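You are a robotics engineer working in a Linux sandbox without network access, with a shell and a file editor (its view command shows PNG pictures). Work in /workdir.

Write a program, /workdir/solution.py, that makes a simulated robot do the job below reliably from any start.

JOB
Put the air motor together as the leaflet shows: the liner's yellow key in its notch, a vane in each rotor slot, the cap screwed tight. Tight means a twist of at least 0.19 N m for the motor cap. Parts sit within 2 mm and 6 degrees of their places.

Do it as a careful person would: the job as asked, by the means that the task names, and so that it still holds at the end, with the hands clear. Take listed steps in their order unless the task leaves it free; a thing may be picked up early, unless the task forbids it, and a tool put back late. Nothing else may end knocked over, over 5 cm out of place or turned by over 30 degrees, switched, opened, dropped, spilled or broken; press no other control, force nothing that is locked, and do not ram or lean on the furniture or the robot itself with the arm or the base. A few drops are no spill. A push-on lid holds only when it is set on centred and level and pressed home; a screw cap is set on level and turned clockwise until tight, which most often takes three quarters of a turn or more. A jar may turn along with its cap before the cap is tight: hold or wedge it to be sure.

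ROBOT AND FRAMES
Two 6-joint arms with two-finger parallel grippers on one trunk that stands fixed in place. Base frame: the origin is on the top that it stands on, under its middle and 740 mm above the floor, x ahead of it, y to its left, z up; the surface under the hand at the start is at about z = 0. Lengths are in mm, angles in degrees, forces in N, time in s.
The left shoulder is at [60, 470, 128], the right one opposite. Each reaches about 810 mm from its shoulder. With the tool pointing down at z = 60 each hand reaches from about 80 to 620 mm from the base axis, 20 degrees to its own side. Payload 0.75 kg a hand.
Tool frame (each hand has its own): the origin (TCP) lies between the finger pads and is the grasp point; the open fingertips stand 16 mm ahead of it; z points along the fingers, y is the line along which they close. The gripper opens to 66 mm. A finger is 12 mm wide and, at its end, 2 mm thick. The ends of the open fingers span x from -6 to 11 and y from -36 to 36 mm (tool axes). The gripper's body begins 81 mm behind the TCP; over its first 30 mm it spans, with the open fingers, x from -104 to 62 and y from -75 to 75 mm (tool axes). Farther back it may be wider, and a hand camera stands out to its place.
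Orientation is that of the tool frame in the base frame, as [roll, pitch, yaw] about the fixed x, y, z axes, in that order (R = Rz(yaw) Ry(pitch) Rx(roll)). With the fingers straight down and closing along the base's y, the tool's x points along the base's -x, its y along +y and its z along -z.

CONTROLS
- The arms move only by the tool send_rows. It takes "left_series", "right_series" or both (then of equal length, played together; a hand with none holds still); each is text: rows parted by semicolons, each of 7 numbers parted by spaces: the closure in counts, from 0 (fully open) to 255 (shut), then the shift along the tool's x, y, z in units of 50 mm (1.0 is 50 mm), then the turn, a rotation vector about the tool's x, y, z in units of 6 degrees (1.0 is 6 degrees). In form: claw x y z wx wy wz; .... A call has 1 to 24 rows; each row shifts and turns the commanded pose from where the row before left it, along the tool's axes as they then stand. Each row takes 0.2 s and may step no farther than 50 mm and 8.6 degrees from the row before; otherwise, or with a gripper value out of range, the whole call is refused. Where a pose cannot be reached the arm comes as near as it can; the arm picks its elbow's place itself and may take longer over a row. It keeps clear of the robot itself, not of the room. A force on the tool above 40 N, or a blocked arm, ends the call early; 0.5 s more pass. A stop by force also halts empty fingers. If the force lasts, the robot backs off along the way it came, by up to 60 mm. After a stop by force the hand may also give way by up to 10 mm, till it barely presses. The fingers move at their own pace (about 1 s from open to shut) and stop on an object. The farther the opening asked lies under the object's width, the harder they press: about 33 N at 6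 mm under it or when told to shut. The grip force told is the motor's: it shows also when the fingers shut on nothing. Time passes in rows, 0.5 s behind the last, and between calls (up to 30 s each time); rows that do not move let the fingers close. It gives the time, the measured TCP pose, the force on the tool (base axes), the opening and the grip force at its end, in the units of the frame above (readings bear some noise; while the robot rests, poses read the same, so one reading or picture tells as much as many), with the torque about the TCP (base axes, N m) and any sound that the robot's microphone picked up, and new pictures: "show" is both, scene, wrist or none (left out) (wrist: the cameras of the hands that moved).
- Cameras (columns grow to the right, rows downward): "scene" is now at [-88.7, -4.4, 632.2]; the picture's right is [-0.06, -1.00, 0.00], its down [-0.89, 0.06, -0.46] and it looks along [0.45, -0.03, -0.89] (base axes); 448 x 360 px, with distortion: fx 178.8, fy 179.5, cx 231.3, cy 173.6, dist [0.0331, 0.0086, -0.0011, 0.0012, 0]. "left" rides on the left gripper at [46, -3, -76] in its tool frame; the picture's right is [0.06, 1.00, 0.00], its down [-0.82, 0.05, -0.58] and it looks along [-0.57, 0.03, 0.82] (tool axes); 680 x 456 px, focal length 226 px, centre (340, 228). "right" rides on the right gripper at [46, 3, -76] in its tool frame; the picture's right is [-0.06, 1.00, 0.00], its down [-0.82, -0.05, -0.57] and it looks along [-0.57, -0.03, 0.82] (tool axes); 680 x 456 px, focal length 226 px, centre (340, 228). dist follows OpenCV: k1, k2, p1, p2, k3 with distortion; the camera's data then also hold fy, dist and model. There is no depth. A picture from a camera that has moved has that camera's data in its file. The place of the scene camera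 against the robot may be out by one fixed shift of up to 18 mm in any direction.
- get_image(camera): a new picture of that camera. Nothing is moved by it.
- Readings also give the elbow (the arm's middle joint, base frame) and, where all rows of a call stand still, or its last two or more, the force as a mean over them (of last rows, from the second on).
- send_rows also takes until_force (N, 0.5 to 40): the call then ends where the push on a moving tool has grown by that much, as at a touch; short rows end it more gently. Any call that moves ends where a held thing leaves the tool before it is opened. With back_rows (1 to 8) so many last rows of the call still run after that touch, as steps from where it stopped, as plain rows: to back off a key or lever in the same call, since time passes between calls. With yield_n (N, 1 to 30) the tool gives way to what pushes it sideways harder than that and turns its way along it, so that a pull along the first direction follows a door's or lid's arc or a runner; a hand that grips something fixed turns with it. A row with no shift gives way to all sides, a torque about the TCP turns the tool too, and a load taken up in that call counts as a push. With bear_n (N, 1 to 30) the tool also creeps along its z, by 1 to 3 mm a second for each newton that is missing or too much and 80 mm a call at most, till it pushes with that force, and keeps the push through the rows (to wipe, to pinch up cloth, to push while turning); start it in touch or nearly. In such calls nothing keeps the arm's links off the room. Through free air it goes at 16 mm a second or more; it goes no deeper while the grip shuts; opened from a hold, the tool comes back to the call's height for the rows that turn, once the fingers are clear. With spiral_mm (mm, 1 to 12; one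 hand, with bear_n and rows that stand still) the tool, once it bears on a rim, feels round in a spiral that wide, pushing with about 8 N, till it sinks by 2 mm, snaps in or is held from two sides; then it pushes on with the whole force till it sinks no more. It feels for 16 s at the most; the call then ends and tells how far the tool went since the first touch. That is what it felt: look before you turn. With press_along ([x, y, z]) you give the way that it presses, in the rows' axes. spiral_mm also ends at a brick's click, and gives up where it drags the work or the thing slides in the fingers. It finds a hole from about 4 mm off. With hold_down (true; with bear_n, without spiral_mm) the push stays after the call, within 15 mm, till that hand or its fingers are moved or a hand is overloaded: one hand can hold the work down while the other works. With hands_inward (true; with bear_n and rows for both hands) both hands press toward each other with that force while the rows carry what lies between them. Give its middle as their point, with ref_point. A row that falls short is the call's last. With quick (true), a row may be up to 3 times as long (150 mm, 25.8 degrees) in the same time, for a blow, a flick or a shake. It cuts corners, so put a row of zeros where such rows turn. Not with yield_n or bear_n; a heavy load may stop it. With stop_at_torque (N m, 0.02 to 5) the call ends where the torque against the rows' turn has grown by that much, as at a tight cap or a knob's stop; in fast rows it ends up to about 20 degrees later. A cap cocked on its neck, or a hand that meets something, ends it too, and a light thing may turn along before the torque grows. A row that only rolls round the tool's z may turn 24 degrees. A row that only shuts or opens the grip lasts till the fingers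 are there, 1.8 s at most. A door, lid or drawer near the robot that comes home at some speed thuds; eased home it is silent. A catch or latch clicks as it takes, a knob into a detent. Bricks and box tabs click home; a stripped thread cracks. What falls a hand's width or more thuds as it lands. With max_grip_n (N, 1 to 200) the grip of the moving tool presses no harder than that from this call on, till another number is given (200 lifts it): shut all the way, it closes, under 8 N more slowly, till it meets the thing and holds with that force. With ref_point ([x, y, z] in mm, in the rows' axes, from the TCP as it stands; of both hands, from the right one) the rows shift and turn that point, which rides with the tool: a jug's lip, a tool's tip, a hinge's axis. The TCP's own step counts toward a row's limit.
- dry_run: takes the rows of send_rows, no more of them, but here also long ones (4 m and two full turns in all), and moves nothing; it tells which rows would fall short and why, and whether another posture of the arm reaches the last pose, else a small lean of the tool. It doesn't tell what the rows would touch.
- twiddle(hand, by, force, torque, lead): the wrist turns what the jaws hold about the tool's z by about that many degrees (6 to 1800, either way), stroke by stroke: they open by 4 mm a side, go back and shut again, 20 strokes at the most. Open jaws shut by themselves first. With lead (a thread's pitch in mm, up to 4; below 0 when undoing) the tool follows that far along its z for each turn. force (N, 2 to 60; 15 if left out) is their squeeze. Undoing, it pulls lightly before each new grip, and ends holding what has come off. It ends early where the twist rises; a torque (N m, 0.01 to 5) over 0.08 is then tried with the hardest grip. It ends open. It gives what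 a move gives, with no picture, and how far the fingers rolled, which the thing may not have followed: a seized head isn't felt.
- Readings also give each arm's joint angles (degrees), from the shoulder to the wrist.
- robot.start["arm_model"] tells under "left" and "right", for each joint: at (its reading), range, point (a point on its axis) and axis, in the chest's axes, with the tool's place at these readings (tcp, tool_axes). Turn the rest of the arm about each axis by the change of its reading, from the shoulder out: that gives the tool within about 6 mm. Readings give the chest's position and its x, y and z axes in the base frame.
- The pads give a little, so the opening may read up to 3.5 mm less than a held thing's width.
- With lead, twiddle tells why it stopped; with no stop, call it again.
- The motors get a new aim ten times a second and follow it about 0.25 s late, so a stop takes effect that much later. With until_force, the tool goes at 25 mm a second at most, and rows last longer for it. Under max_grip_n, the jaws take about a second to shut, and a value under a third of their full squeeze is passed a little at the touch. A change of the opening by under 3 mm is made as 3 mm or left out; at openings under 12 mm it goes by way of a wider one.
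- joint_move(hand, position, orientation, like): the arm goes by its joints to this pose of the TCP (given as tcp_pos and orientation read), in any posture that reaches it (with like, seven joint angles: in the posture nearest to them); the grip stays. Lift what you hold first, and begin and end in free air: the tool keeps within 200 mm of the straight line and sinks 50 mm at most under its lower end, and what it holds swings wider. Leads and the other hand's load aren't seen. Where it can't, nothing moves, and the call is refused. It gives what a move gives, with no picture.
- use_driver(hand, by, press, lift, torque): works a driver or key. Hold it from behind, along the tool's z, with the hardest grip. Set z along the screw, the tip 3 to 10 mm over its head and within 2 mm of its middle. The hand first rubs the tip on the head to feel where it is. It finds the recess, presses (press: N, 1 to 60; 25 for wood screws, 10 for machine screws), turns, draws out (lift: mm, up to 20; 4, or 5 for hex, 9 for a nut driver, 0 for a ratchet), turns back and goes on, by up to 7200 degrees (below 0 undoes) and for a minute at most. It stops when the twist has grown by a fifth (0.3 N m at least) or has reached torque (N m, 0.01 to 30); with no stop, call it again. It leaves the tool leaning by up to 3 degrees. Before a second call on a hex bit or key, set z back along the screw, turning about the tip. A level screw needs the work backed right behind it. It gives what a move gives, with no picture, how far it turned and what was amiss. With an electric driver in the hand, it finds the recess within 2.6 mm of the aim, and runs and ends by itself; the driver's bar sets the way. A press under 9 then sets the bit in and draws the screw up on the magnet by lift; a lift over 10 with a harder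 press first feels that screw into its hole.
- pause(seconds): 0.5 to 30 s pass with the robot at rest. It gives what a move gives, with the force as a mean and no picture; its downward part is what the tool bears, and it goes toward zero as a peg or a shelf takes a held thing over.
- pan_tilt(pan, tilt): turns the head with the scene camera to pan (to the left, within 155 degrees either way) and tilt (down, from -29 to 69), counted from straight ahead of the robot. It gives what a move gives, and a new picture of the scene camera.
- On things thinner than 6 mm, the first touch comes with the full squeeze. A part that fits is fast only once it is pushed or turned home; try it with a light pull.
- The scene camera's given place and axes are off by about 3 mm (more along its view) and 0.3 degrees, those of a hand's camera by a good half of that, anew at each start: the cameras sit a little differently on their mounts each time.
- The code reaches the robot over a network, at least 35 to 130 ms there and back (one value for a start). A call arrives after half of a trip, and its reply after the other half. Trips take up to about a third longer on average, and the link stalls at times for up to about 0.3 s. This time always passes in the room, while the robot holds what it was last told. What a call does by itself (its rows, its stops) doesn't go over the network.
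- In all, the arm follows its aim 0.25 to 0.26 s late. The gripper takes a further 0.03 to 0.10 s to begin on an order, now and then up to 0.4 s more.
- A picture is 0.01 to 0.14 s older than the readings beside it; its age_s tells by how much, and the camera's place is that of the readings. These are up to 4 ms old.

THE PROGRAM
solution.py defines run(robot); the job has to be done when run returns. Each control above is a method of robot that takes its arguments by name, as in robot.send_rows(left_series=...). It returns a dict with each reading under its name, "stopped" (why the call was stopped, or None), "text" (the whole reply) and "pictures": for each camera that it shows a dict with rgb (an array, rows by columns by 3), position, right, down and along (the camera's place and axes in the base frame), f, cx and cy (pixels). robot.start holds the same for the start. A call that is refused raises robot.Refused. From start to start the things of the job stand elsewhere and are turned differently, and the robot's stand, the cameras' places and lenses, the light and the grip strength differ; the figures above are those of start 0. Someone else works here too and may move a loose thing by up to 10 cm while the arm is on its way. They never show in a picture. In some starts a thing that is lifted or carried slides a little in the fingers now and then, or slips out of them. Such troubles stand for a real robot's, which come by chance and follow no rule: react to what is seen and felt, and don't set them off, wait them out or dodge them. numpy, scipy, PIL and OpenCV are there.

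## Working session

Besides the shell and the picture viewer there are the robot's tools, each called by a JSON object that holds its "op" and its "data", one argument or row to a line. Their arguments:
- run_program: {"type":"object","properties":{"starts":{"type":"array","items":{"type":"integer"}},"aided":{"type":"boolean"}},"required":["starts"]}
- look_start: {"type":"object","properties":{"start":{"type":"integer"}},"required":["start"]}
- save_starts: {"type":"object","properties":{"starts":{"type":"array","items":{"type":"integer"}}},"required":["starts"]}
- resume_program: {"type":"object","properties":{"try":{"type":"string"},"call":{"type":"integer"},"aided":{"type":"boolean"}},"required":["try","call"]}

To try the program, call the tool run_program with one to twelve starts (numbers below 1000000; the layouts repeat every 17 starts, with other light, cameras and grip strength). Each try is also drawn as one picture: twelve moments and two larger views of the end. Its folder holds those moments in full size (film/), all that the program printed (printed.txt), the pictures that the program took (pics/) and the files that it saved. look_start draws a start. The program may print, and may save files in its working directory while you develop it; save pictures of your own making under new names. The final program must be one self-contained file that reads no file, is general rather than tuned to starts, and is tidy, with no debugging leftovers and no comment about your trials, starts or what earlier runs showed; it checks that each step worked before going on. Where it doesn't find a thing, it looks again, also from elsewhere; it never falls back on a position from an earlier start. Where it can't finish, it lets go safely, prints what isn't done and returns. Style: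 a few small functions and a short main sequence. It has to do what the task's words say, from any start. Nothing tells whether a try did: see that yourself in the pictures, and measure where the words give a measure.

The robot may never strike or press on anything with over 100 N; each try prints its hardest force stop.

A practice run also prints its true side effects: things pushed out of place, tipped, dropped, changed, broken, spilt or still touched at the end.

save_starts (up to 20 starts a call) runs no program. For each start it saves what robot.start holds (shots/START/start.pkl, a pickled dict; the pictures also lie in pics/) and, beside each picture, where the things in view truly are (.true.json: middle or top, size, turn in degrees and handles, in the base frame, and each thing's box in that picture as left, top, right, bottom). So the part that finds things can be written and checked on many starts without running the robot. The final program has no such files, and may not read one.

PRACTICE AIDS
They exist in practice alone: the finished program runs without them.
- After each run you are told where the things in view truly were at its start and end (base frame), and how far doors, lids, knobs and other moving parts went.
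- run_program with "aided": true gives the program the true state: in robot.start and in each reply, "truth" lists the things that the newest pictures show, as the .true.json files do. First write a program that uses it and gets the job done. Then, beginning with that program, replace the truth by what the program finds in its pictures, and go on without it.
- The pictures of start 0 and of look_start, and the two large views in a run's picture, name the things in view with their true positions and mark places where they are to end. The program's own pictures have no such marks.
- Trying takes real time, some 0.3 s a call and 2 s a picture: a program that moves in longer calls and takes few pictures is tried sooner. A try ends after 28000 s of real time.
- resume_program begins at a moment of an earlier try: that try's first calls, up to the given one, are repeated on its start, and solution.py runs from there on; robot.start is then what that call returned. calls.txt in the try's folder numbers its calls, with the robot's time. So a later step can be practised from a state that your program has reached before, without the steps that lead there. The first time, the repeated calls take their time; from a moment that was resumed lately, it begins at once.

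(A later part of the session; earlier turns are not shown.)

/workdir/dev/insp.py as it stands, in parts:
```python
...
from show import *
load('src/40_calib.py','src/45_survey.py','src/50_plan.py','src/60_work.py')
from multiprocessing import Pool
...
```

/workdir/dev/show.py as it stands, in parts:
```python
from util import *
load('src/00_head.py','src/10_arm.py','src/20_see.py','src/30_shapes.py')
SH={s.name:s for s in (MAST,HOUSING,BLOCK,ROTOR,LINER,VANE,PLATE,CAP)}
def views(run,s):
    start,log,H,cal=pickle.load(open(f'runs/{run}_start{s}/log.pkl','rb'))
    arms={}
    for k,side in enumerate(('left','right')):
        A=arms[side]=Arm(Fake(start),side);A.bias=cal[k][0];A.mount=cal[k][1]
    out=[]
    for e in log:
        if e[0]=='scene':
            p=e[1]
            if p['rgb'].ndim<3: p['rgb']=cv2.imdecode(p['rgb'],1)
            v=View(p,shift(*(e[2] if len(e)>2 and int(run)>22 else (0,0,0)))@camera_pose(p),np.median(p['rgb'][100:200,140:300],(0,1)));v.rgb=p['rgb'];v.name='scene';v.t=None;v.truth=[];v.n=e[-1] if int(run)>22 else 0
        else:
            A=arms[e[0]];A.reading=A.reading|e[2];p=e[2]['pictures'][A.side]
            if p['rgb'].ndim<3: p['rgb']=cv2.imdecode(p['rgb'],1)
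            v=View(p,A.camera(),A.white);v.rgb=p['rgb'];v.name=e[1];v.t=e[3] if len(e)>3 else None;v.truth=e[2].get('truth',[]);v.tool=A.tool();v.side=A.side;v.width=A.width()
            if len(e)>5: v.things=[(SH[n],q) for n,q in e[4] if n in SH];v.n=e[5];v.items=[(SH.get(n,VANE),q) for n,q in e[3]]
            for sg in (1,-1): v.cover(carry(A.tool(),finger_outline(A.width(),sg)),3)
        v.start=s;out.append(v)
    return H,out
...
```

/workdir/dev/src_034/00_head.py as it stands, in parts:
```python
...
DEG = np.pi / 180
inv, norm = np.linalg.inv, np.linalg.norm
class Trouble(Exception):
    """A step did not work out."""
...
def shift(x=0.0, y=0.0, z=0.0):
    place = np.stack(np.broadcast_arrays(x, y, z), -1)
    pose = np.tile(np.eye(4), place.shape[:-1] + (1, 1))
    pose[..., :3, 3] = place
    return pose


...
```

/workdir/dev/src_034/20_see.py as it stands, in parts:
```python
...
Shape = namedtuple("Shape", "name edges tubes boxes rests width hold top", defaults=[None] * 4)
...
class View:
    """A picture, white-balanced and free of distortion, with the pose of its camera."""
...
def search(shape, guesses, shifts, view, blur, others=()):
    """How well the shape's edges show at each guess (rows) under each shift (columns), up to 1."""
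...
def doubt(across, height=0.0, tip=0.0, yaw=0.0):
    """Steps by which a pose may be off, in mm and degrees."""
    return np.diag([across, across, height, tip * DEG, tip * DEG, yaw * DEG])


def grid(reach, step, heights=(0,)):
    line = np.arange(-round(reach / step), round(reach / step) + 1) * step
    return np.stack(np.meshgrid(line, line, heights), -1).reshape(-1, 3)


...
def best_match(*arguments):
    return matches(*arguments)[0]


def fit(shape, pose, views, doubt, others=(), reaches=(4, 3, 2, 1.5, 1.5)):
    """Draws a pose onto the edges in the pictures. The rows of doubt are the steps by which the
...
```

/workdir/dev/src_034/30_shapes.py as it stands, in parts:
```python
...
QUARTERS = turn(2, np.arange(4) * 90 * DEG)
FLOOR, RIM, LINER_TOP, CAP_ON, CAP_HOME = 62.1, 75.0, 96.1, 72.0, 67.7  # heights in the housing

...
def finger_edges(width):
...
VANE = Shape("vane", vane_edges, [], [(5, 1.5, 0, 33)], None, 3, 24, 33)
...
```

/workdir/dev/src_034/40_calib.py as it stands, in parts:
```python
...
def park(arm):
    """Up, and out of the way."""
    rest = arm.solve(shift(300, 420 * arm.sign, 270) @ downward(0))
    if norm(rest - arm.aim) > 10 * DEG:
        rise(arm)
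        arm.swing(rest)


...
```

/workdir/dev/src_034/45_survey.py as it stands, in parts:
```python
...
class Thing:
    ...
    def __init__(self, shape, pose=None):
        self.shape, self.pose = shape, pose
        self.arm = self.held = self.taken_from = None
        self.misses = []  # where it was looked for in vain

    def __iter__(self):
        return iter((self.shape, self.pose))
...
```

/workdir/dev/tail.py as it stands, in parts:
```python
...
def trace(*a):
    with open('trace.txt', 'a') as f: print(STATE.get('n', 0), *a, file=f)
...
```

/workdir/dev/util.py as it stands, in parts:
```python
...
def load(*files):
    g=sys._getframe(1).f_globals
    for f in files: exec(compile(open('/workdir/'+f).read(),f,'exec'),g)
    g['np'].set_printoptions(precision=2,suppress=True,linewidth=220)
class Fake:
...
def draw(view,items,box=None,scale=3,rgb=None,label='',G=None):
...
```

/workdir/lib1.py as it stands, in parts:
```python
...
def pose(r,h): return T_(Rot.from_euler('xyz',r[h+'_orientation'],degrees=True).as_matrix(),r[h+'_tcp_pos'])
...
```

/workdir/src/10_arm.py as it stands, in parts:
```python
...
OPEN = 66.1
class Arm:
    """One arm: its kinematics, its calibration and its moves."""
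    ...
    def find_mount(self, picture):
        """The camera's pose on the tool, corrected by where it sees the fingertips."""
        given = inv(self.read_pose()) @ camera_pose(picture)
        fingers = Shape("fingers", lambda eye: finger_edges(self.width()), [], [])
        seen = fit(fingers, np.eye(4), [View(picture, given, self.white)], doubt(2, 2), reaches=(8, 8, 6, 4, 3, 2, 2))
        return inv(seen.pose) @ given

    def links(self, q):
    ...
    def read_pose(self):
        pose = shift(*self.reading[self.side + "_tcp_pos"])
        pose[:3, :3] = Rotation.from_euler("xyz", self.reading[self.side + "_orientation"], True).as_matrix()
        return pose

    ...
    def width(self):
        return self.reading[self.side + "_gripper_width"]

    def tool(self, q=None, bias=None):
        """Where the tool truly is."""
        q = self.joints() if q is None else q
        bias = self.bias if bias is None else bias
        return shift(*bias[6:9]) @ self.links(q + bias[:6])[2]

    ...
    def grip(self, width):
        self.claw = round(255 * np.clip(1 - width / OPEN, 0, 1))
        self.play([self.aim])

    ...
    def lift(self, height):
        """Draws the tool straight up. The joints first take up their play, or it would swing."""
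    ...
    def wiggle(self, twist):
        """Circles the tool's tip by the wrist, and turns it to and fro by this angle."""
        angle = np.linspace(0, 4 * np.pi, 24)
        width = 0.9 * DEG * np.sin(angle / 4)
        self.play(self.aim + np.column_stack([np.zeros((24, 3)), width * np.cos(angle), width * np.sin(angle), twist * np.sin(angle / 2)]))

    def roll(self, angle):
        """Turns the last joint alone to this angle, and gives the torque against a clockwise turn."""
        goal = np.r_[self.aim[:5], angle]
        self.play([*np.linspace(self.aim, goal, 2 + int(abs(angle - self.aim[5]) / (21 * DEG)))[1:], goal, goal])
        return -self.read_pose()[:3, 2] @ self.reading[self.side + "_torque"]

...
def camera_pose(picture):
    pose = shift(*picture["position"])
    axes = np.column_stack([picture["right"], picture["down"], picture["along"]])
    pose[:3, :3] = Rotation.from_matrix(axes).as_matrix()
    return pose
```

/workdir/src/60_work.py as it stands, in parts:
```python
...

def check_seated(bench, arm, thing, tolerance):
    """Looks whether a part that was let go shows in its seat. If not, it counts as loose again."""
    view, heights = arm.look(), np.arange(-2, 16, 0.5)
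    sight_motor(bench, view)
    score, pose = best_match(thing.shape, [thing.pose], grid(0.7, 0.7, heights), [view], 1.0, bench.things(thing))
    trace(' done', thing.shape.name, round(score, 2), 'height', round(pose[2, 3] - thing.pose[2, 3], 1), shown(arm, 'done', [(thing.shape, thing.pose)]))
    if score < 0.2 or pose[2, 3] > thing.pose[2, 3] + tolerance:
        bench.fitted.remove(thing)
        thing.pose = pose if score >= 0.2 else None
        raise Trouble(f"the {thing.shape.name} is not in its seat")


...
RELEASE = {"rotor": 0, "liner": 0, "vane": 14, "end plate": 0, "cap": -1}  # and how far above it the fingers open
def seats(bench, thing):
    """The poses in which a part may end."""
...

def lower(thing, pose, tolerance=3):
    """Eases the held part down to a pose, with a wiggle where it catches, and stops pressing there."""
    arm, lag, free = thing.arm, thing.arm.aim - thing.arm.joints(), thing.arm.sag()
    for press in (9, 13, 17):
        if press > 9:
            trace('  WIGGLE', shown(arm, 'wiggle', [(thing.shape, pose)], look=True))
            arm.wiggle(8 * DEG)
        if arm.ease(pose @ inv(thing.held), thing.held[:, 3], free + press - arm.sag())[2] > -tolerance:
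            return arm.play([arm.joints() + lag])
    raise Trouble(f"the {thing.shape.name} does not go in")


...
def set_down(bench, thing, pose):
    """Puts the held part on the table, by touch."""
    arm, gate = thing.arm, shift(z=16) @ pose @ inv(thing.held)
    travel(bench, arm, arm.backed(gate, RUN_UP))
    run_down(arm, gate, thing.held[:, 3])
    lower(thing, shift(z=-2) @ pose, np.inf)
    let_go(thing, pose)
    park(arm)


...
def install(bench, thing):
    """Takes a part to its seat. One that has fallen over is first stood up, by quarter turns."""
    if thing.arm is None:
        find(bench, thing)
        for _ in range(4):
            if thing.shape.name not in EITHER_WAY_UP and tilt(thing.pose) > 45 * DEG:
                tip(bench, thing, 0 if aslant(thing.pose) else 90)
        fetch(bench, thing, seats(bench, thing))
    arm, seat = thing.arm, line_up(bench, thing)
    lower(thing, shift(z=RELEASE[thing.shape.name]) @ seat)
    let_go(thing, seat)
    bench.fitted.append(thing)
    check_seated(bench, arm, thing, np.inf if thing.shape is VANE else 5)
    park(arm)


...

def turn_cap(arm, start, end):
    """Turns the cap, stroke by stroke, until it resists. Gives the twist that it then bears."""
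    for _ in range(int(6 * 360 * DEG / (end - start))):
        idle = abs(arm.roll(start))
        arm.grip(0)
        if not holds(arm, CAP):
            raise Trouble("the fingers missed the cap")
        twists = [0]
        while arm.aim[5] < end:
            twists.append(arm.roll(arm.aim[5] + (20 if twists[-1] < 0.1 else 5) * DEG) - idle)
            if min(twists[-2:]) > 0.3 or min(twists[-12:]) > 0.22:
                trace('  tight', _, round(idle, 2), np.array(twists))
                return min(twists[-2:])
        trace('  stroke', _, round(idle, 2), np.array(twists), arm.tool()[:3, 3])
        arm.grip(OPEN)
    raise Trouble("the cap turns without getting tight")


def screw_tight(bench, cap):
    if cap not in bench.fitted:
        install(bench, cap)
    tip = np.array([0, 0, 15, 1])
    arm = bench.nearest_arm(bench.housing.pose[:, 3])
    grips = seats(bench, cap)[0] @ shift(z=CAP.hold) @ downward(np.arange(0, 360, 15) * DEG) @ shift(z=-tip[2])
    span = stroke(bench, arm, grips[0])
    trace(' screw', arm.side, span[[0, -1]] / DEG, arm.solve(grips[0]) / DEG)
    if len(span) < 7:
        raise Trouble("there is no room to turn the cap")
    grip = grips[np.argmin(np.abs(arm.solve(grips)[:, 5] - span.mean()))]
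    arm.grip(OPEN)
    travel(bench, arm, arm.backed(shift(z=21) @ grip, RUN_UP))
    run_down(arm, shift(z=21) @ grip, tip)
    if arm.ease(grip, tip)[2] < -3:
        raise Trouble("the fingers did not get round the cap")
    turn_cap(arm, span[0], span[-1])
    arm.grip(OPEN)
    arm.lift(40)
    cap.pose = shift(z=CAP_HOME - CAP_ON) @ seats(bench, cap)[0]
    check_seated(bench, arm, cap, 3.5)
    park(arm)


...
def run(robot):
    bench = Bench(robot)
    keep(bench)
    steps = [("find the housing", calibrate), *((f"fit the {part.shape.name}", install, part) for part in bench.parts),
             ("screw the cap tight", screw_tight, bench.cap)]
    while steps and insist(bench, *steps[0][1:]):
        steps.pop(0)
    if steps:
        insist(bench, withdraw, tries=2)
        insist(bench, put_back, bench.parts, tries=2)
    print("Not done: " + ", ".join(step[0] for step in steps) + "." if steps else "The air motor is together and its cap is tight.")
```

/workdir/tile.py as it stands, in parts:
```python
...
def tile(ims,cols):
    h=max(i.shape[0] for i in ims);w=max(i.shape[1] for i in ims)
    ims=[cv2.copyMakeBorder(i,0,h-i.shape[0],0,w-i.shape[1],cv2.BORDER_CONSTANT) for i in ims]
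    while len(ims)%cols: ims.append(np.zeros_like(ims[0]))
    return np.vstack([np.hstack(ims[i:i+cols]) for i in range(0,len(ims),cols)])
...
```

```bash
cd /workdir && cat > dev/cal.py <<'E'
import sys,re
sys.path.insert(0,'dev')
from show import *
for run in sys.argv[1:]:
  for d in sorted(glob.glob(f'runs/{run}_start*')):
    start,log,H,cal=pickle.load(open(d+'/log.pkl','rb'))
    for k,side in enumerate(('left','right')):
        A=Arm(Fake(start),side);pic=start['pictures'][side]
        given=inv(A.read_pose())@camera_pose(pic)
        fingers = Shape("fingers", lambda eye: finger_edges(A.width()), [], [])
        seen = fit(fingers, np.eye(4), [View(pic, given, A.white)], doubt(2, 2), reaches=(8, 8, 6, 4, 3, 2, 2))
        b=cal[k][0]
        print(d[5:].replace('_start',' '),side[0],'fing',round(seen.share,2),seen.pose[:3,3].round(1),'q',(b[:6]/DEG).round(1),'base',b[6:9].round(1),'cam',(b[9:]/DEG).round(2),'f',round(pic['f'],1),'white',A.white.round(0), 'dist' in pic)
E
python3 dev/cal.py 035; python3 dev/show.py 035 143 160 183 187 195 216 251
```

```text
035 143 l fing 0.95 [ 1.6  0.6 -3.1] q [ 0.2  0.1  0.   0.5 -1.3  0.5] base [-0.   0.9 -0.7] cam [0.45 0.12 0.  ] f 226.0 white [178. 176. 175.] False
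035 143 r fing 0.57 [ 2.1  0.8 -5.9] q [-1.  -1.   1.1  2.9 -2.9  2.3] base [ 0.  -0.9  2.5] cam [1.03 2.42 0.01] f 226.0 white [128. 123. 118.] False
035 169 l fing 0.96 [-1.2  1.5  2.7] q [ 1.8  0.5 -0.3 -0.8  3.7  1.9] base [0.1 0.2 0.1] cam [0.18 0.03 0.01] f 226.0 white [105. 115. 123.] False
035 169 r fing 0.96 [ 1.3  1.8 -2. ] q [ 0.7  0.1 -0.   0.9 -3.  -0.7] base [-0.1 -0.2 -0.3] cam [-0.06  0.03 -0.  ] f 226.0 white [131. 136. 143.] False
035 170 l fing 0.96 [ 1.1  0.7 -0.7] q [ 2.4 -0.3 -0.5 -5.4  3.4  0.4] base [ 0.2 -0.1 -0.4] cam [ 0.33 -0.04  0.  ] f 226.0 white [152. 155. 157.] False
035 170 r fing 0.96 [ 0.  -2.1  1.2] q [ 1.7  0.7 -0.3 -4.  -0.  -0.2] base [-0.2  0.1 -0.2] cam [ 0.02  0.28 -0.  ] f 226.0 white [127. 128. 130.] False
035 171 l fing 0.96 [ 1.2  0.9 -2.9] q [-1.2  0.4  0.1  2.9  1.1  3.1] base [-0.  -0.3  0.1] cam [0.05 0.18 0.01] f 226.0 white [145. 143. 143.] False
035 171 r fing 0.87 [ 2.6  0.3 -0.3] q [ 0.6  0.3 -0.4 -1.4  1.6 -0.2] base [ 0.   0.3 -0. ] cam [-0.11  0.19 -0.  ] f 226.0 white [133. 127. 129.] False
035 172 l fing 0.96 [ 0.2 -0.2 -0.9] q [ 0.5  0.2 -0.5 -0.8 -0.5  2.5] base [ 0.   0.  -0.5] cam [ 0.28 -0.01  0.01] f 226.0 white [116. 115. 115.] False
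035 172 r fing 0.96 [ 1.4  1.7 -1.3] q [ 0.3  0.  -0.1 -0.4 -1.9  2.2] base [-0.  -0.  -0.4] cam [0.07 0.15 0.01] f 226.0 white [113. 109. 109.] False
035 173 l fing 0.96 [-0.7 -0.3 -2.4] q [ 0.6 -0.   0.1 -0.   0.9 -1. ] base [ 0.  -0.1 -0.1] cam [ 0.23  0.26 -0.  ] f 226.0 white [150. 154. 154.] False
035 173 r fing 0.95 [-0.9  1.4  0.6] q [ 0.4  0.4  0.1 -0.1 -1.9  0.8] base [-0.   0.1  0.3] cam [0.13 0.31 0.  ] f 226.0 white [157. 159. 159.] False
035 174 l fing 0.91 [ 1.  -0.3 -3.7] q [-0.6  0.3 -0.1  0.8 -1.3  3.2] base [-0.  -0.1 -0.2] cam [0.08 0.15 0.01] f 226.0 white [130. 128. 121.] False
035 174 r fing 0.96 [ 0.  -1.9  0.5] q [-0.5 -0.2 -0.1  0.5  0.9  1.6] base [ 0.   0.1 -0.1] cam [0.01 0.09 0.01] f 226.0 white [126. 128. 122.] False
035 175 l fing 0.93 [ 1.2 -1.5  0.5] q [-2.4  0.9 -0.4  4.9 -1.8  2. ] base [-0.1 -0.6 -0.2] cam [-0.02  0.22  0.01] f 226.0 white [116. 113. 105.] False
035 175 r fing 0.93 [-1.6  1.3 -0.7] q [-0.6  0.2 -0.1  1.   0.7 -7.5] base [ 0.1  0.6 -0.3] cam [-0.03  0.09 -0.03] f 226.0 white [129. 123. 113.] False
035 176 l fing 0.96 [-0.2  0.4 -2.2] q [-0.6  0.4 -0.6  1.9  1.5 -2.1] base [-0.   0.1 -0.4] cam [ 0.    0.05 -0.01] f 226.0 white [114. 113. 111.] False
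035 176 r fing 0.92 [ 2.8 -2.2 -2.5] q [ 0.5 -0.2 -0.2 -0.2  0.5 -0.4] base [ 0.  -0.1 -0.3] cam [-0.23  0.06 -0.  ] f 226.0 white [114. 110. 106.] False
035 177 l fing 0.92 [ 1.5 -2.1 -3.5] q [ 0.1  0.1  0.1  0.6 -1.5 -0.9] base [-0.  -0.   0.3] cam [-0.03  0.4  -0.  ] f 226.0 white [151. 150. 147.] False
035 177 r fing 0.96 [-2.3 -0.2  4.4] q [-1.   0.2 -0.2  2.5 -1.5  1.2] base [ 0.  0. -0.] cam [0.02 0.31 0.01] f 226.0 white [138. 137. 136.] False
035 178 l fing 0.96 [ 1.2 -1.5 -0.8] q [-0.2 -0.2  0.2  2.5  0.3 -0.1] base [-0.   0.3 -0.2] cam [-0.16 -0.15 -0.  ] f 226.0 white [143. 143. 149.] False
035 178 r fing 0.96 [ 3.5 -0.6  1.2] q [-0.  -0.5 -0.1  2.1 -2.2  2.5] base [ 0.  -0.3 -0.2] cam [-0.3   0.04  0.01] f 226.0 white [107. 108. 114.] False
035 179 l fing 0.96 [ 1.   0.6 -4.4] q [-0.6  0.  -0.2 -0.1 -1.8 -0.7] base [-0.1  0.5 -0.4] cam [ 0.06  0.22 -0.  ] f 226.0 white [141. 148. 155.] False
035 179 r fing 0.96 [-1.1  0.4  4. ] q [-1.9  0.2 -0.1  2.1  2.3 -1.7] base [ 0.1 -0.5 -0. ] cam [-0.11  0.11 -0.01] f 226.0 white [158. 160. 163.] False
```

View /workdir/view/a.png

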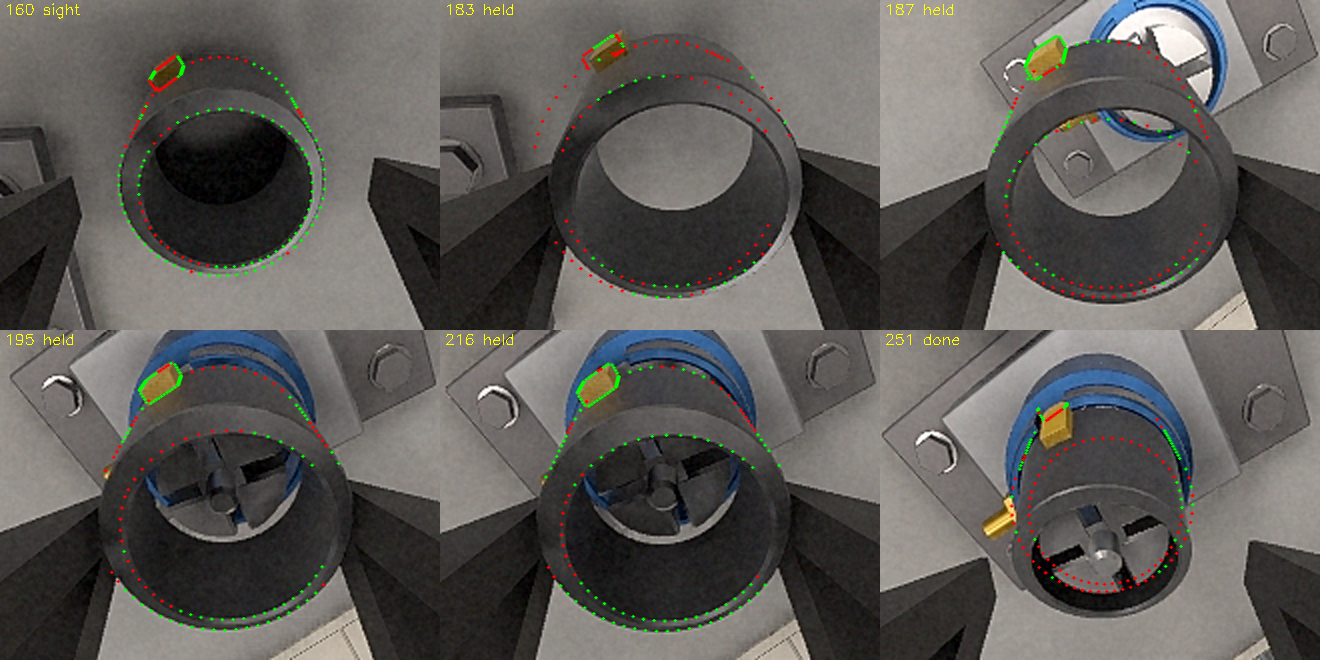

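```bash
cd /workdir && cat > dev/fing.py <<'E'
import sys,re
sys.path.insert(0,'dev')
from show import *
ims=[]
for d,side in (('035_start143','right'),('035_start171','right')):
    start,log,H,cal=pickle.load(open(f'runs/{d}/log.pkl','rb'))
    A=Arm(Fake(start),side);pic=start['pictures'][side]
    given=inv(A.read_pose())@camera_pose(pic)
    fingers = Shape("fingers", lambda eye: finger_edges(A.width()), [], [])
    v=View(pic, given, A.white);v.rgb=pic['rgb']
    seen = fit(fingers, np.eye(4), [v], doubt(2, 2), reaches=(8, 8, 6, 4, 3, 2, 2))
    ims+=[draw(v,[(fingers,p,[])],box=(150,170,380,200),scale=2) for p in (np.eye(4),seen.pose)]
cv2.imwrite('view/a.png',tile(ims,2))
E
python3 dev/fing.py; ls shots | wc -l; ls -d runs/*_start*/log.pkl | wc -l
```

```text
17
83
```

View /workdir/view/a.png

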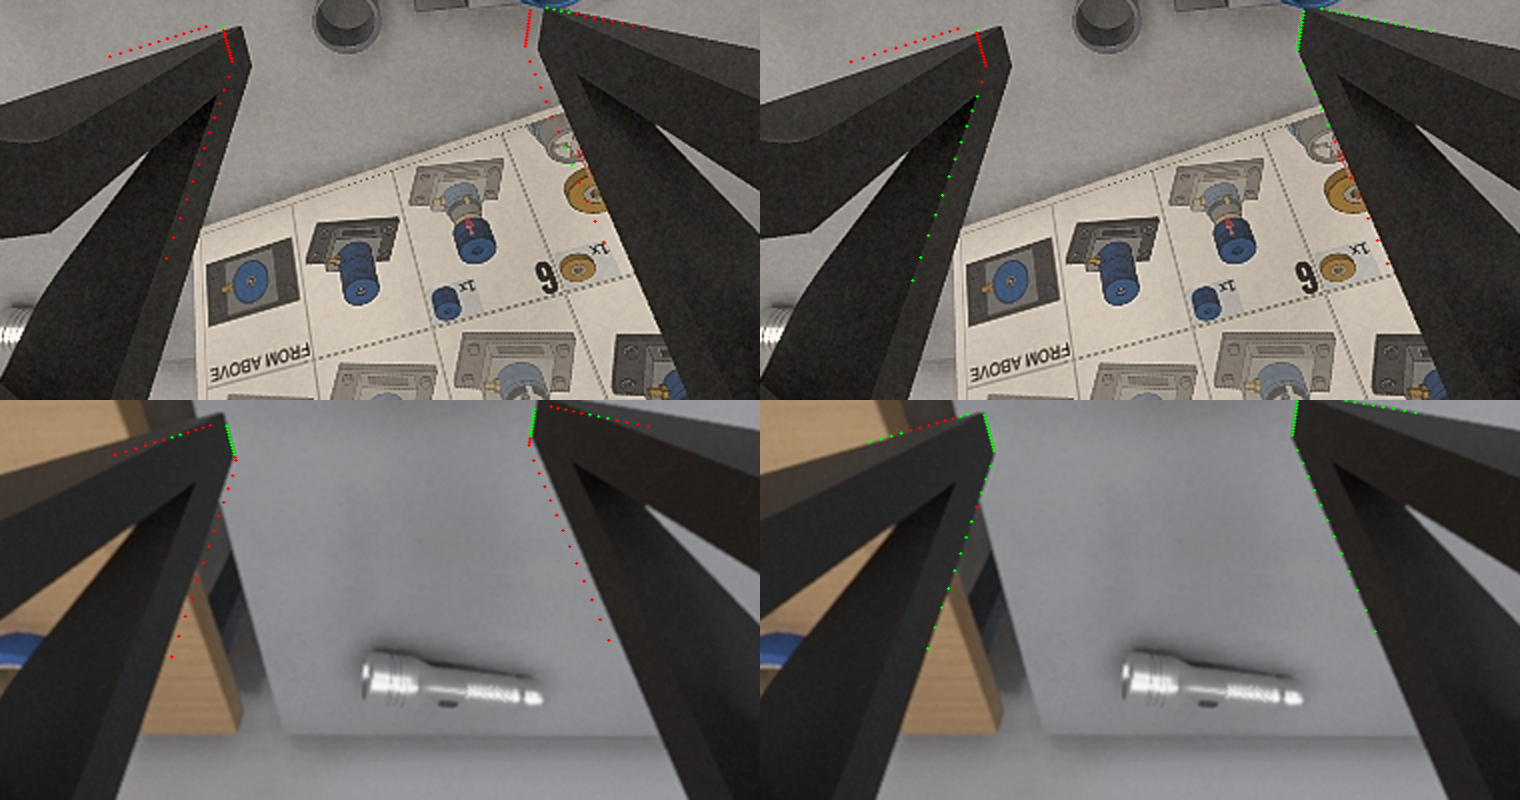

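```bash
cd /workdir && cat > dev/fing2.py <<'E'
import sys,re,os
sys.path.insert(0,'dev')
from show import *
seen_=set();R=[]
for f in sorted(glob.glob('runs/*_start*/log.pkl'))+glob.glob('shots/*/start.pkl'):
    s=re.search(r'(?:start|shots/)(\d+)',f).group(1)
    if s in seen_: continue
    try: x=pickle.load(open(f,'rb'))
    except Exception: continue
    start=x if isinstance(x,dict) and 'pictures' in x else x[0] if isinstance(x,tuple) else None
    if not isinstance(start,dict) or 'arm_model' not in start: continue
    seen_.add(s)
    for side in ('left','right'):
        A=Arm(Fake(start),side);pic=start['pictures'][side]
        given=inv(A.read_pose())@camera_pose(pic)
        fingers = Shape("fingers", lambda eye: finger_edges(A.width()), [], [])
        v=View(pic, given, A.white)
        old = fit(fingers, np.eye(4), [v], doubt(2, 2), reaches=(8, 8, 6, 4, 3, 2, 2))
        sc,g=best_match(fingers,[np.eye(4)],grid(10,1,np.arange(-10,11)),[v],1.2)
        new = fit(fingers, g, [v], doubt(2, 2), reaches=(4, 3, 2, 2))
        d=(new.pose-old.pose)[:3,3];R.append(new.pose[:3,3])
        if norm(d)>.25 or new.share<.9 or sc<.7: print(s,side,round(old.share,2),round(new.share,2),round(sc,2),old.pose[:3,3],g[:3,3],new.pose[:3,3])
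R=np.array(R);print(len(R),R.mean(0),R.std(0),np.abs(R).max(0))
E
python3 dev/fing2.py
```

```text
3 right 0.88 0.88 0.9 [ 0.63  0.73 -0.11] [0. 1. 0.] [ 0.63  0.74 -0.11]
0 left 0.89 0.89 0.88 [ 2.25 -1.09 -2.  ] [ 2. -1. -2.] [ 2.26 -1.09 -2.03]
1 right 0.89 0.89 0.87 [-0.15 -1.07  1.03] [ 0. -1.  1.] [-0.15 -1.07  1.04]
4 left 0.88 0.88 0.89 [ 1.16  0.59 -1.44] [ 1.  0. -1.] [ 1.17  0.59 -1.46]
108 right 0.88 0.88 0.89 [-0.28  1.4  -1.09] [ 0.  1. -1.] [-0.27  1.4  -1.13]
115 left 0.87 0.87 0.85 [ 0.59 -0.75 -1.36] [ 0. -1. -1.] [ 0.59 -0.75 -1.38]
116 left 0.49 0.96 0.93 [-0.25 -2.34 -1.16] [ 1. -3. -4.] [ 1.05 -3.45 -4.45]
132 right 0.89 0.89 0.9 [-0.78 -0.85  0.39] [-1. -1.  1.] [-0.79 -0.85  0.41]
140 left 0.89 0.89 0.9 [-0.04  0.55  0.12] [0. 0. 0.] [-0.04  0.55  0.12]
142 left 0.91 0.85 0.94 [-2.25 -1.01  1.64] [-2. -1.  1.] [-2.26 -1.01  1.68]
143 right 0.57 0.96 0.95 [ 2.12  0.79 -5.87] [-2.  4.  2.] [-1.47  3.6   2.09]
171 right 0.87 0.87 0.85 [ 2.56  0.28 -0.27] [2. 0. 0.] [ 2.56  0.27 -0.27]
13 right 0.87 0.88 0.9 [0.24 0.73 2.01] [0. 1. 2.] [0.24 0.73 2.05]
128 [ 0.36 -0.06 -0.38] [1.56 1.18 2.02] [5.19 3.6  4.49]
```

```bash
cd /workdir && for f in runs/*_start*/trace.txt; do grep -H -B1 "left the tool\|slipped out\|can't be made out" $f | grep -v "^--" | cut -c6-190; done | tail -50; grep -h " screw " runs/035*/trace.txt | cut -c1-100
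```

```text
022_start0/trace.txt-191   held vane 0.0 0.0 [-0. -0.  0.  0.  0.  0.] w 1.9 T[268, 253, 51] y-17 t0 T[262, 235, 8] y-107 t0
022_start0/trace.txt:191 TROUBLE the vane can't be made out in the fingers
022_start0/trace.txt-198   held vane 0.0 0.0 [ 0.  0. -0. -0.  0.  0.] w 1.9 T[344, -44, 161] y170 t1 T[262, 235, 8] y-107 t0
022_start0/trace.txt:198 TROUBLE the vane can't be made out in the fingers
022_start0/trace.txt-231   held vane 0.0 0.0 [-0. -0. -0. -0. -0. -0.] w 1.9 T[331, -37, 167] y168 t11 T[262, 235, 8] y-107 t0
022_start0/trace.txt:231 TROUBLE the vane can't be made out in the fingers
022_start0/trace.txt-235   held vane 0.0 0.0 [-0.63 -0.05 -0.17 -0.02  0.76 -0.  ] w 1.9 T[331, -38, 157] y169 t11 T[262, 235, 8] y-107 t0
022_start0/trace.txt:235 TROUBLE the vane can't be made out in the fingers
022_start0/trace.txt-239   held vane 0.0 0.0 [ 0.2   0.01  0.06  0.   -0.08 -0.  ] w 1.9 T[330, -37, 155] y169 t11 T[262, 235, 8] y-107 t0
022_start0/trace.txt:239 TROUBLE the vane can't be made out in the fingers
022_start0/trace.txt-243   held vane 0.0 0.0 [ 0.11 -0.    0.03  0.   -0.21  0.  ] w 1.9 T[329, -37, 155] y168 t11 T[262, 235, 8] y-107 t0
022_start0/trace.txt:243 TROUBLE the vane can't be made out in the fingers
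022_start7/trace.txt-191   held vane 0.0 0.0 [ 0.  0. -0.  0.  0. -0.] w 1.8 T[239, 140, 51] y10 t1 T[237, 157, 8] y-81 t0
022_start7/trace.txt:191 TROUBLE the vane can't be made out in the fingers
022_start7/trace.txt-199   held vane 0.0 0.0 [-0.  0.  0.  0. -0.  0.] w 1.8 T[332, -31, 172] y68 t2 T[237, 157, 8] y-81 t0
022_start7/trace.txt:199 TROUBLE the vane can't be made out in the fingers
026_start104/trace.txt-469   held end plate 0.92 [ 0.64  0.04 -0.51 -0.04  0.97  0.04] w 45.0 T[373, -282, 37] y-155 t1
026_start104/trace.txt:471 TROUBLE the right arm was stopped: stopped (right hand): the held thing left the tool; the commanded pose is now the measured one
026_start104/trace.txt-531    slack 9 [ 1.47  2.43  6.67  0.22 -0.49 -0.04]
026_start104/trace.txt:532 TROUBLE the right arm was stopped: stopped in row 7 (right hand): the held thing left the tool; the commanded pose is now the measured one
026_start106/trace.txt-548    slack 6 [ 0.03  2.48  2.78  0.39 -0.33  0.  ]
026_start106/trace.txt:549 TROUBLE the right arm was stopped: stopped in row 7 (right hand): the held thing left the tool; the commanded pose is now the measured one
027_start112/trace.txt-158   held end plate 0.91 [-0.23 -0.19  0.03  0.01 -0.32 -0.1 ] w 45.0 T[315, -284, 52] y-60 t90
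027_start112/trace.txt:161 TROUBLE SAB the right arm was stopped: stopped (right hand): the held thing left the tool; the commanded pose is now the measured one
027_start116/trace.txt-164   held end plate 0.93 [ 0.54 -0.25  0.07  0.02 -0.32 -0.21] w 45.1 T[372, -304, 55] y119 t89
027_start116/trace.txt:165 TROUBLE SAB the right arm was stopped: stopped in row 5 (right hand): the held thing left the tool; the commanded pose is now the measured one
031_start119/trace.txt-583    slack 8 [-0.36 -0.18  2.21 -0.09 -0.01 -0.13]
031_start119/trace.txt:584 TROUBLE the right arm was stopped in row 7 (right hand): the held thing left the tool; the commanded pose is now the measured one
031_start121/trace.txt-576   held liner 0.26 [  3.43  -0.39 -15.46  -0.14 -24.9   -0.65] w 45.4 T[346, -290, 92] y87 t83
031_start121/trace.txt:576 TROUBLE the liner can't be made out in the fingers
031_start121/trace.txt-590   held liner 0.27 [  4.52   0.19 -16.91  -0.04 -24.68  -0.21] w 45.4 T[346, -289, 92] y87 t83
031_start121/trace.txt:590 TROUBLE the liner can't be made out in the fingers
031_start129/trace.txt-336    slack 6 [ 2.4  -0.61  3.6  -0.28 -0.3  -0.2 ]
031_start129/trace.txt:337 TROUBLE SAB the left arm was stopped in row 7 (left hand): the held thing left the tool; the commanded pose is now the measured one
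031_start129/trace.txt-741   held liner 0.89 [ 0.59 -0.04  0.23 -0.37  1.29 -0.4 ] w 45.3 T[222, 378, 48] y-153 t1
031_start129/trace.txt:743 TROUBLE the left arm was stopped (left hand): the held thing left the tool; the commanded pose is now the measured one
031_start132/trace.txt-94   held end plate 0.97 [-0.42  0.08  1.58 -0.03 -1.58  0.41] w 45.2 T[188, -177, 90] y-31 t89
031_start132/trace.txt:96 TROUBLE SAB the right arm was stopped in row 3 (right hand): the held thing left the tool; the commanded pose is now the measured one
034_start136/trace.txt-92    slack 9 [-0.04  2.68  4.62  0.52 -0.3  -0.12]
034_start136/trace.txt:93 TROUBLE the right arm was stopped in row 7 (right hand): the held thing left the tool; the commanded pose is now the measured one
034_start152/trace.txt-658   held cap 0.8 [-0.18 -0.08 -0.16  0.04  0.04  0.  ] w 58.2 T[301, -347, 54] y172 t1
034_start152/trace.txt:659 TROUBLE the right arm was stopped in row 6 (right hand): the held thing left the tool; the commanded pose is now the measured one
657  screw right [-140.  140.] [56.92 18.98 85.8  -0.87 78.14 57.25]
591  screw right [-140.  140.] [54.27 30.63 66.28  3.98 82.6  55.3 ]
568  screw left [-140.  140.] [-55.2   30.76  66.29  -2.95  81.34 -59.3 ]
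604  screw left [-140.  140.] [-63.33  36.81  56.52   0.82  87.38 -65.5 ]
628  screw left [-140.  140.] [-63.84  36.32  57.37   0.04  85.31 -62.85]
587  screw right [-140.  140.] [70.44 10.   99.26 -0.48 70.05 69.06]
570  screw left [-140.  140.] [-69.73  17.26  87.55  -4.91  76.48 -73.52]
648  screw right [-140.  140.] [60.76 26.38 74.72  0.23 78.74 61.65]
651  screw right [-140.  140.] [56.32 33.02 63.09 -2.56 85.35 54.17]
573  screw left [-140.   40.] [-79.19  25.36  76.11  -2.47  78.33 -79.97]
612  screw right [-140.  140.] [70.09 31.15 66.11 -2.07 80.34 70.82]
```

```bash
cd /workdir && python3 - <<'E'
def sub(f,a,b):
    s=open(f).read();assert s.count(a)==1,(f,a,s.count(a));open(f,'w').write(s.replace(a,b))
sub('src/10_arm.py','''        seen = fit(fingers, np.eye(4), [View(picture, given, self.white)], doubt(2, 2), reaches=(8, 8, 6, 4, 3, 2, 2))
        return inv(seen.pose) @ given
''','''        views = [View(picture, given, self.white)]
        guess = best_match(fingers, [np.eye(4)], grid(10, 1, np.arange(-10, 11)), views, 1.2)[1]
        return inv(fit(fingers, guess, views, doubt(2, 2), reaches=(4, 3, 2, 2)).pose) @ given
''')
sub('src/60_work.py','def lower(thing, pose, tolerance=3):','def lower(bench, thing, pose, tolerance=3):')
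sub('src/60_work.py','''            arm.wiggle(8 * DEG)
''','''            arm.wiggle(8 * DEG)
            sight_held(bench, thing)
''')
sub('src/60_work.py','lower(thing, shift(z=-2) @ pose, np.inf)','lower(bench, thing, shift(z=-2) @ pose, np.inf)')
sub('src/60_work.py','lower(thing, shift(z=RELEASE','lower(bench, thing, shift(z=RELEASE')
sub('src/45_survey.py','''        self.misses = []  # where it was looked for in vain
''','''        self.misses = []  # where it was looked for in vain
        self.turned = 0.0  # how far it has been screwed on
''')
sub('src/60_work.py','''def turn_cap(arm, start, end):
    """Turns the cap, stroke by stroke, until it resists. Gives the twist that it then bears."""''','''def turn_cap(arm, cap, start, end):
    """Turns the cap, stroke by stroke, until it bears well over the twist that is asked for."""''')
sub('src/60_work.py','''            twists.append(arm.roll(arm.aim[5] + (20 if twists[-1] < 0.1 else 5) * DEG) - idle)
''','''            step = (20 if twists[-1] < 0.1 else 5) * DEG
            twists.append(arm.roll(arm.aim[5] + step) - idle)
            cap.turned += step
''')
sub('src/60_work.py','''                trace('  tight', _, round(idle, 2), np.array(twists))
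                return min(twists[-2:])
''','''                trace('  tight', round(cap.turned / DEG), round(idle, 2), np.array(twists))
                return
''')
sub('src/60_work.py','''    turn_cap(arm, span[0], span[-1])
    arm.grip(OPEN)
    arm.lift(40)
    cap.pose = shift(z=CAP_HOME - CAP_ON) @ seats(bench, cap)[0]
    check_seated(bench, arm, cap, 3.5)
    park(arm)
''','''    turn_cap(arm, cap, span[0], span[-1])
    if cap.turned < 180 * DEG:
        arm.roll(span[0])
        cap.turned = 0.0
        raise Trouble("the cap has jammed on its thread")
''')
sub('src/60_work.py','''    if cap not in bench.fitted:
        install(bench, cap)
    tip =''','''    tip =''')
sub('src/60_work.py','''def check_seated(bench, arm, thing, tolerance):
    """Looks whether a part that was let go shows in its seat. If not, it counts as loose again."""
''','''def check_seated(bench, arm, thing):
    """Looks whether a part that was let go shows in its seat. If not, it counts as loose again."""
''')
sub('src/60_work.py','''    if score < 0.2 or pose[2, 3] > thing.pose[2, 3] + tolerance:''','''    if score < 0.2 or (thing.shape is not VANE and pose[2, 3] > thing.pose[2, 3] + 5):''')
sub('src/60_work.py','check_seated(bench, arm, thing, np.inf if thing.shape is VANE else 5)','check_seated(bench, arm, thing)')
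sub('src/60_work.py','''             ("screw the cap tight", screw_tight, bench.cap)]''','''             ("screw the cap tight", screw_tight, bench.cap), ("draw the hands back", withdraw)]''')
sub('src/30_shapes.py','FLOOR, RIM, LINER_TOP, CAP_ON, CAP_HOME = 62.1, 75.0, 96.1, 72.0, 67.7','FLOOR, RIM, LINER_TOP, CAP_ON = 62.1, 75.0, 96.1, 72.0')
E
cat > dev/off.py <<'E'


# ---- sabotage: the held part is believed 3.5 mm off, until the first trouble
_sight_held, _Trouble_init, OFF = sight_held, Trouble.__init__, {}
RNG = np.random.default_rng()
def sight_held(bench, thing):
    k = id(thing)
    if k not in OFF:
        a = RNG.uniform(0, 2 * np.pi); OFF[k] = [np.array([np.cos(a), np.sin(a), 0]) * (2.5 if thing.shape is VANE else 4), False]
        trace('SAB', thing.shape.name, OFF[k][0])
    if OFF[k][1]: thing.held = shift(*-OFF[k][0]) @ thing.held; OFF[k][1] = False
    view = _sight_held(bench, thing)
    if not (thing.shape is VANE and bench.vanes.index(thing) > 1):
        thing.held = shift(*OFF[k][0]) @ thing.held; thing.pose = thing.arm.tool() @ thing.held; OFF[k][1] = True
    return view
_withdraw = withdraw
def withdraw(bench):
    for t in bench.parts:
        if id(t) in OFF:
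            if OFF[id(t)][1] and t.held is not None: t.held = shift(*-OFF[id(t)][0]) @ t.held
            OFF[id(t)] = [np.zeros(3), False]
    _withdraw(bench)
E
dev/build.sh off
```

```text
1446 lines
```

{"op": "run_program", "data": {
  "starts": [143,180,181,182,183,184],
  "aided": true
}}

```text
start 143: the program ran to its end; ended at 944 s after 826 calls; force stops 0; side effects: none; picture: runs/036_start143/film.png
truly, at the start (base frame, mm): slotted rotor middle [404.0, 225.0, 27.0], turned 55.0 degrees; rotor vane middle [233.0, 177.0, 21.0], turned 9.0 degrees; rotor vane middle [239.0, 142.0, 21.0], turned 9.0 degrees; rotor vane middle [245.0, 106.0, 21.0], turned 9.0 degrees; rotor vane middle [250.0, 70.0, 21.0], turned 9.0 degrees; cylinder liner middle [384.0, -173.0, 17.0], turned 119.0 degrees; brass end plate middle [306.0, -349.0, 5.0], turned 13.0 degrees; motor cap middle [264.0, -50.0, 22.0], turned -98.0 degrees; vane block middle [237.0, 157.0, 8.0], turned -81.0 degrees; leaflet middle [623.0, -127.0, 133.0], turned -73.0 degrees
truly, at the end (base frame, mm): slotted rotor middle [345.0, -50.0, 79.0], turned -15.0 degrees; rotor vane middle [348.0, -39.0, 79.0], turned -104.0 degrees; rotor vane middle [342.0, -61.0, 79.0], turned -105.0 degrees; rotor vane middle [334.0, -47.0, 79.0], turned -14.0 degrees; rotor vane middle [356.0, -53.0, 79.0], turned -13.0 degrees; cylinder liner middle [344.0, -50.0, 79.0], turned -91.0 degrees; brass end plate middle [345.0, -50.0, 101.0], turned 43.0 degrees; motor cap middle [345.0, -50.0, 89.0], turned -97.0 degrees; vane block middle [237.0, 158.0, 8.0], turned -81.0 degrees
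Trouble: the rotor does not go in.
Trouble: the liner does not go in.
The air motor is together and its cap is tight.

start 180: the program ran to its end; ended at 1153 s after 876 calls; force stops 0; side effects: none; picture: runs/036_start180/film.png
truly, at the start (base frame, mm): slotted rotor middle [334.0, 109.0, 27.0], turned -27.0 degrees; cylinder liner middle [138.0, 21.0, 17.0], turned 159.0 degrees; brass end plate middle [332.0, 8.0, 5.0], turned -1.0 degrees; motor cap middle [113.0, -236.0, 22.0], turned -28.0 degrees; leaflet middle [561.0, 2.0, 133.0], turned -86.0 degrees; vane block middle [115.0, 258.0, 8.0], turned -99.0 degrees
truly, at the end (base frame, mm): slotted rotor middle [245.0, 0.0, 79.0], turned -106.0 degrees; cylinder liner middle [244.0, 0.0, 79.0], turned -92.0 degrees; brass end plate middle [245.0, 1.0, 101.0], turned -68.0 degrees; motor cap middle [247.0, 2.0, 95.0], turned -58.0 degrees; vane block middle [117.0, 261.0, 8.0], turned -98.0 degrees; notebook middle [575.0, 480.0, 7.0], turned -84.0 degrees; torch middle [615.0, -470.0, 22.0], turned -105.0 degrees
Trouble: the rotor does not go in.
Trouble: the end plate does not go in.
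Trouble: the cap is not in its seat.
Trouble: no hand can get at the cap.
Trouble: no hand can get at the cap.
Trouble: no hand can get at the cap.
Trouble: no hand can get at the cap.
Trouble: no hand can get at the cap.
Trouble: no hand can get at the cap.
Trouble: no hand can get at the cap.
Not done: fit the cap, screw the cap tight, draw the hands back.

start 181: the program ran to its end; ended at 1122 s after 915 calls; force stops 0; side effects: none; picture: runs/036_start181/film.png
truly, at the start (base frame, mm): slotted rotor middle [101.0, 123.0, 27.0], turned 143.0 degrees; rotor vane middle [252.0, 236.0, 21.0], turned 35.0 degrees; rotor vane middle [272.0, 206.0, 21.0], turned 35.0 degrees; rotor vane middle [293.0, 177.0, 21.0], turned 35.0 degrees; rotor vane middle [314.0, 147.0, 21.0], turned 35.0 degrees; cylinder liner middle [335.0, -30.0, 17.0], turned 65.0 degrees; brass end plate middle [264.0, -210.0, 5.0], turned 107.0 degrees; motor cap middle [194.0, -78.0, 22.0], turned -23.0 degrees; vane block middle [263.0, 219.0, 8.0], turned -55.0 degrees; leaflet middle [559.0, 25.0, 133.0], turned -84.0 degrees; notebook middle [575.0, 530.0, 7.0], turned -84.0 degrees
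truly, at the end (base frame, mm): brass end plate middle [246.0, 50.0, 101.0], turned 140.0 degrees; motor cap middle [245.0, 50.0, 89.0], turned 9.0 degrees; vane block middle [267.0, 215.0, 8.0], turned -55.0 degrees; notebook middle [575.0, 530.0, 7.0], turned -84.0 degrees; torch middle [615.0, -420.0, 22.0], turned -105.0 degrees
Trouble: the rotor does not go in.
Trouble: the rotor can't be put down as it is held.
Trouble: the left arm was stopped in row 1 (left hand): the held thing left the tool; the commanded pose is now the measured one.
Trouble: the vane does not go in.
The air motor is together and its cap is tight.

start 182: the program ran to its end; ended at 1037 s after 926 calls; force stops 0; side effects: none; picture: runs/036_start182/film.png
truly, at the start (base frame, mm): slotted rotor middle [336.0, 315.0, 27.0], turned 17.0 degrees; cylinder liner middle [116.0, 36.0, 17.0], turned -154.0 degrees; brass end plate middle [115.0, -242.0, 5.0], turned 148.0 degrees; motor cap middle [337.0, -267.0, 22.0], turned -109.0 degrees; torch middle [615.0, -470.0, 22.0], turned -105.0 degrees; notebook middle [575.0, 480.0, 7.0], turned -84.0 degrees; vane block middle [182.0, 291.0, 8.0], turned -95.0 degrees
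truly, at the end (base frame, mm): slotted rotor middle [245.0, 0.0, 79.0], turned 61.0 degrees; rotor vane middle [239.0, -11.0, 79.0], turned -118.0 degrees; rotor vane middle [251.0, 10.0, 79.0], turned -118.0 degrees; rotor vane middle [235.0, 5.0, 79.0], turned 151.0 degrees; rotor vane middle [256.0, -6.0, 79.0], turned -27.0 degrees; cylinder liner middle [243.0, 0.0, 79.0], turned -90.0 degrees; brass end plate middle [245.0, 0.0, 101.0], turned 143.0 degrees; motor cap middle [245.0, 0.0, 89.0], turned -60.0 degrees; vane block middle [184.0, 288.0, 8.0], turned -95.0 degrees; notebook middle [575.0, 480.0, 7.0], turned -84.0 degrees; torch middle [615.0, -470.0, 22.0], turned -105.0 degrees; leaflet middle [438.0, 18.0, 133.0], turned -97.0 degrees
Trouble: the rotor does not go in.
Trouble: the liner does not go in.
Trouble: the liner can't be put down as it is held.
Trouble: the vane does not go in.
Trouble: the end plate does not go in.
The air motor is together and its cap is tight.

start 183: the program ran to its end; ended at 346 s after 267 calls; force stops 0; side effects: none; picture: runs/036_start183/film.png
truly, at the start (base frame, mm): slotted rotor middle [181.0, 113.0, 27.0], turned 59.0 degrees; rotor vane middle [298.0, 246.0, 21.0], turned -12.0 degrees; rotor vane middle [291.0, 210.0, 21.0], turned -12.0 degrees; rotor vane middle [283.0, 175.0, 21.0], turned -12.0 degrees; rotor vane middle [276.0, 140.0, 21.0], turned -12.0 degrees; cylinder liner middle [422.0, 129.0, 17.0], turned 121.0 degrees; brass end plate middle [379.0, -162.0, 5.0], turned 82.0 degrees; motor cap middle [463.0, -31.0, 22.0], turned -107.0 degrees; vane block middle [294.0, 226.0, 8.0], turned -102.0 degrees; leaflet middle [631.0, 16.0, 133.0], turned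 -88.0 degrees
truly, at the end (base frame, mm): slotted rotor middle [338.0, 56.0, 85.0], turned 71.0 degrees; rotor vane middle [298.0, 246.0, 21.0], turned -12.0 degrees; rotor vane middle [276.0, 140.0, 21.0], turned -12.0 degrees; cylinder liner middle [422.0, 129.0, 17.0], turned 121.0 degrees; brass end plate middle [379.0, -162.0, 5.0], turned 82.0 degrees; motor cap middle [463.0, -31.0, 22.0], turned -107.0 degrees; vane block middle [294.0, 226.0, 8.0], turned -102.0 degrees
Trouble: the rotor is not in its seat.
Trouble: the rotor is not where it was.
Trouble: the rotor was not found.
Trouble: the rotor was not found.
Trouble: the rotor was not found.
Trouble: the rotor was not found.
Trouble: the rotor was not found.
Trouble: the rotor was not found.
Not done: fit the rotor, fit the liner, fit the vane, fit the vane, fit the vane, fit the vane, fit the end plate, fit the cap, screw the cap tight, draw the hands back.

start 184: the program ran to its end; ended at 1192 s after 1059 calls; force stops 0; side effects: none; picture: runs/036_start184/film.png
truly, at the start (base frame, mm): slotted rotor middle [375.0, 217.0, 27.0], turned 169.0 degrees; cylinder liner middle [102.0, -71.0, 17.0], turned 54.0 degrees; brass end plate middle [258.0, -217.0, 5.0], turned -113.0 degrees; motor cap middle [322.0, -48.0, 22.0], turned 145.0 degrees; torch middle [615.0, -420.0, 22.0], turned -105.0 degrees; leaflet middle [552.0, 117.0, 133.0], turned -81.0 degrees; vane block middle [124.0, 229.0, 8.0], turned -94.0 degrees; notebook middle [575.0, 530.0, 7.0], turned -84.0 degrees
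truly, at the end (base frame, mm): slotted rotor middle [245.0, 50.0, 79.0], turned -118.0 degrees; cylinder liner middle [244.0, 50.0, 79.0], turned -88.0 degrees; brass end plate middle [245.0, 50.0, 101.0], turned -67.0 degrees; motor cap middle [245.0, 50.0, 89.0], turned 161.0 degrees; vane block middle [124.0, 227.0, 8.0], turned -93.0 degrees; notebook middle [575.0, 530.0, 7.0], turned -84.0 degrees; torch middle [615.0, -420.0, 22.0], turned -105.0 degrees; leaflet middle [552.0, 117.0, 133.0], turned -81.0 degrees
Trouble: the rotor is not where it was.
Trouble: the rotor can't be put down as it is held.
Trouble: the liner does not go in.
Trouble: the liner can't be put down as it is held.
Trouble: the end plate is not in its seat.
The air motor is together and its cap is tight.
```

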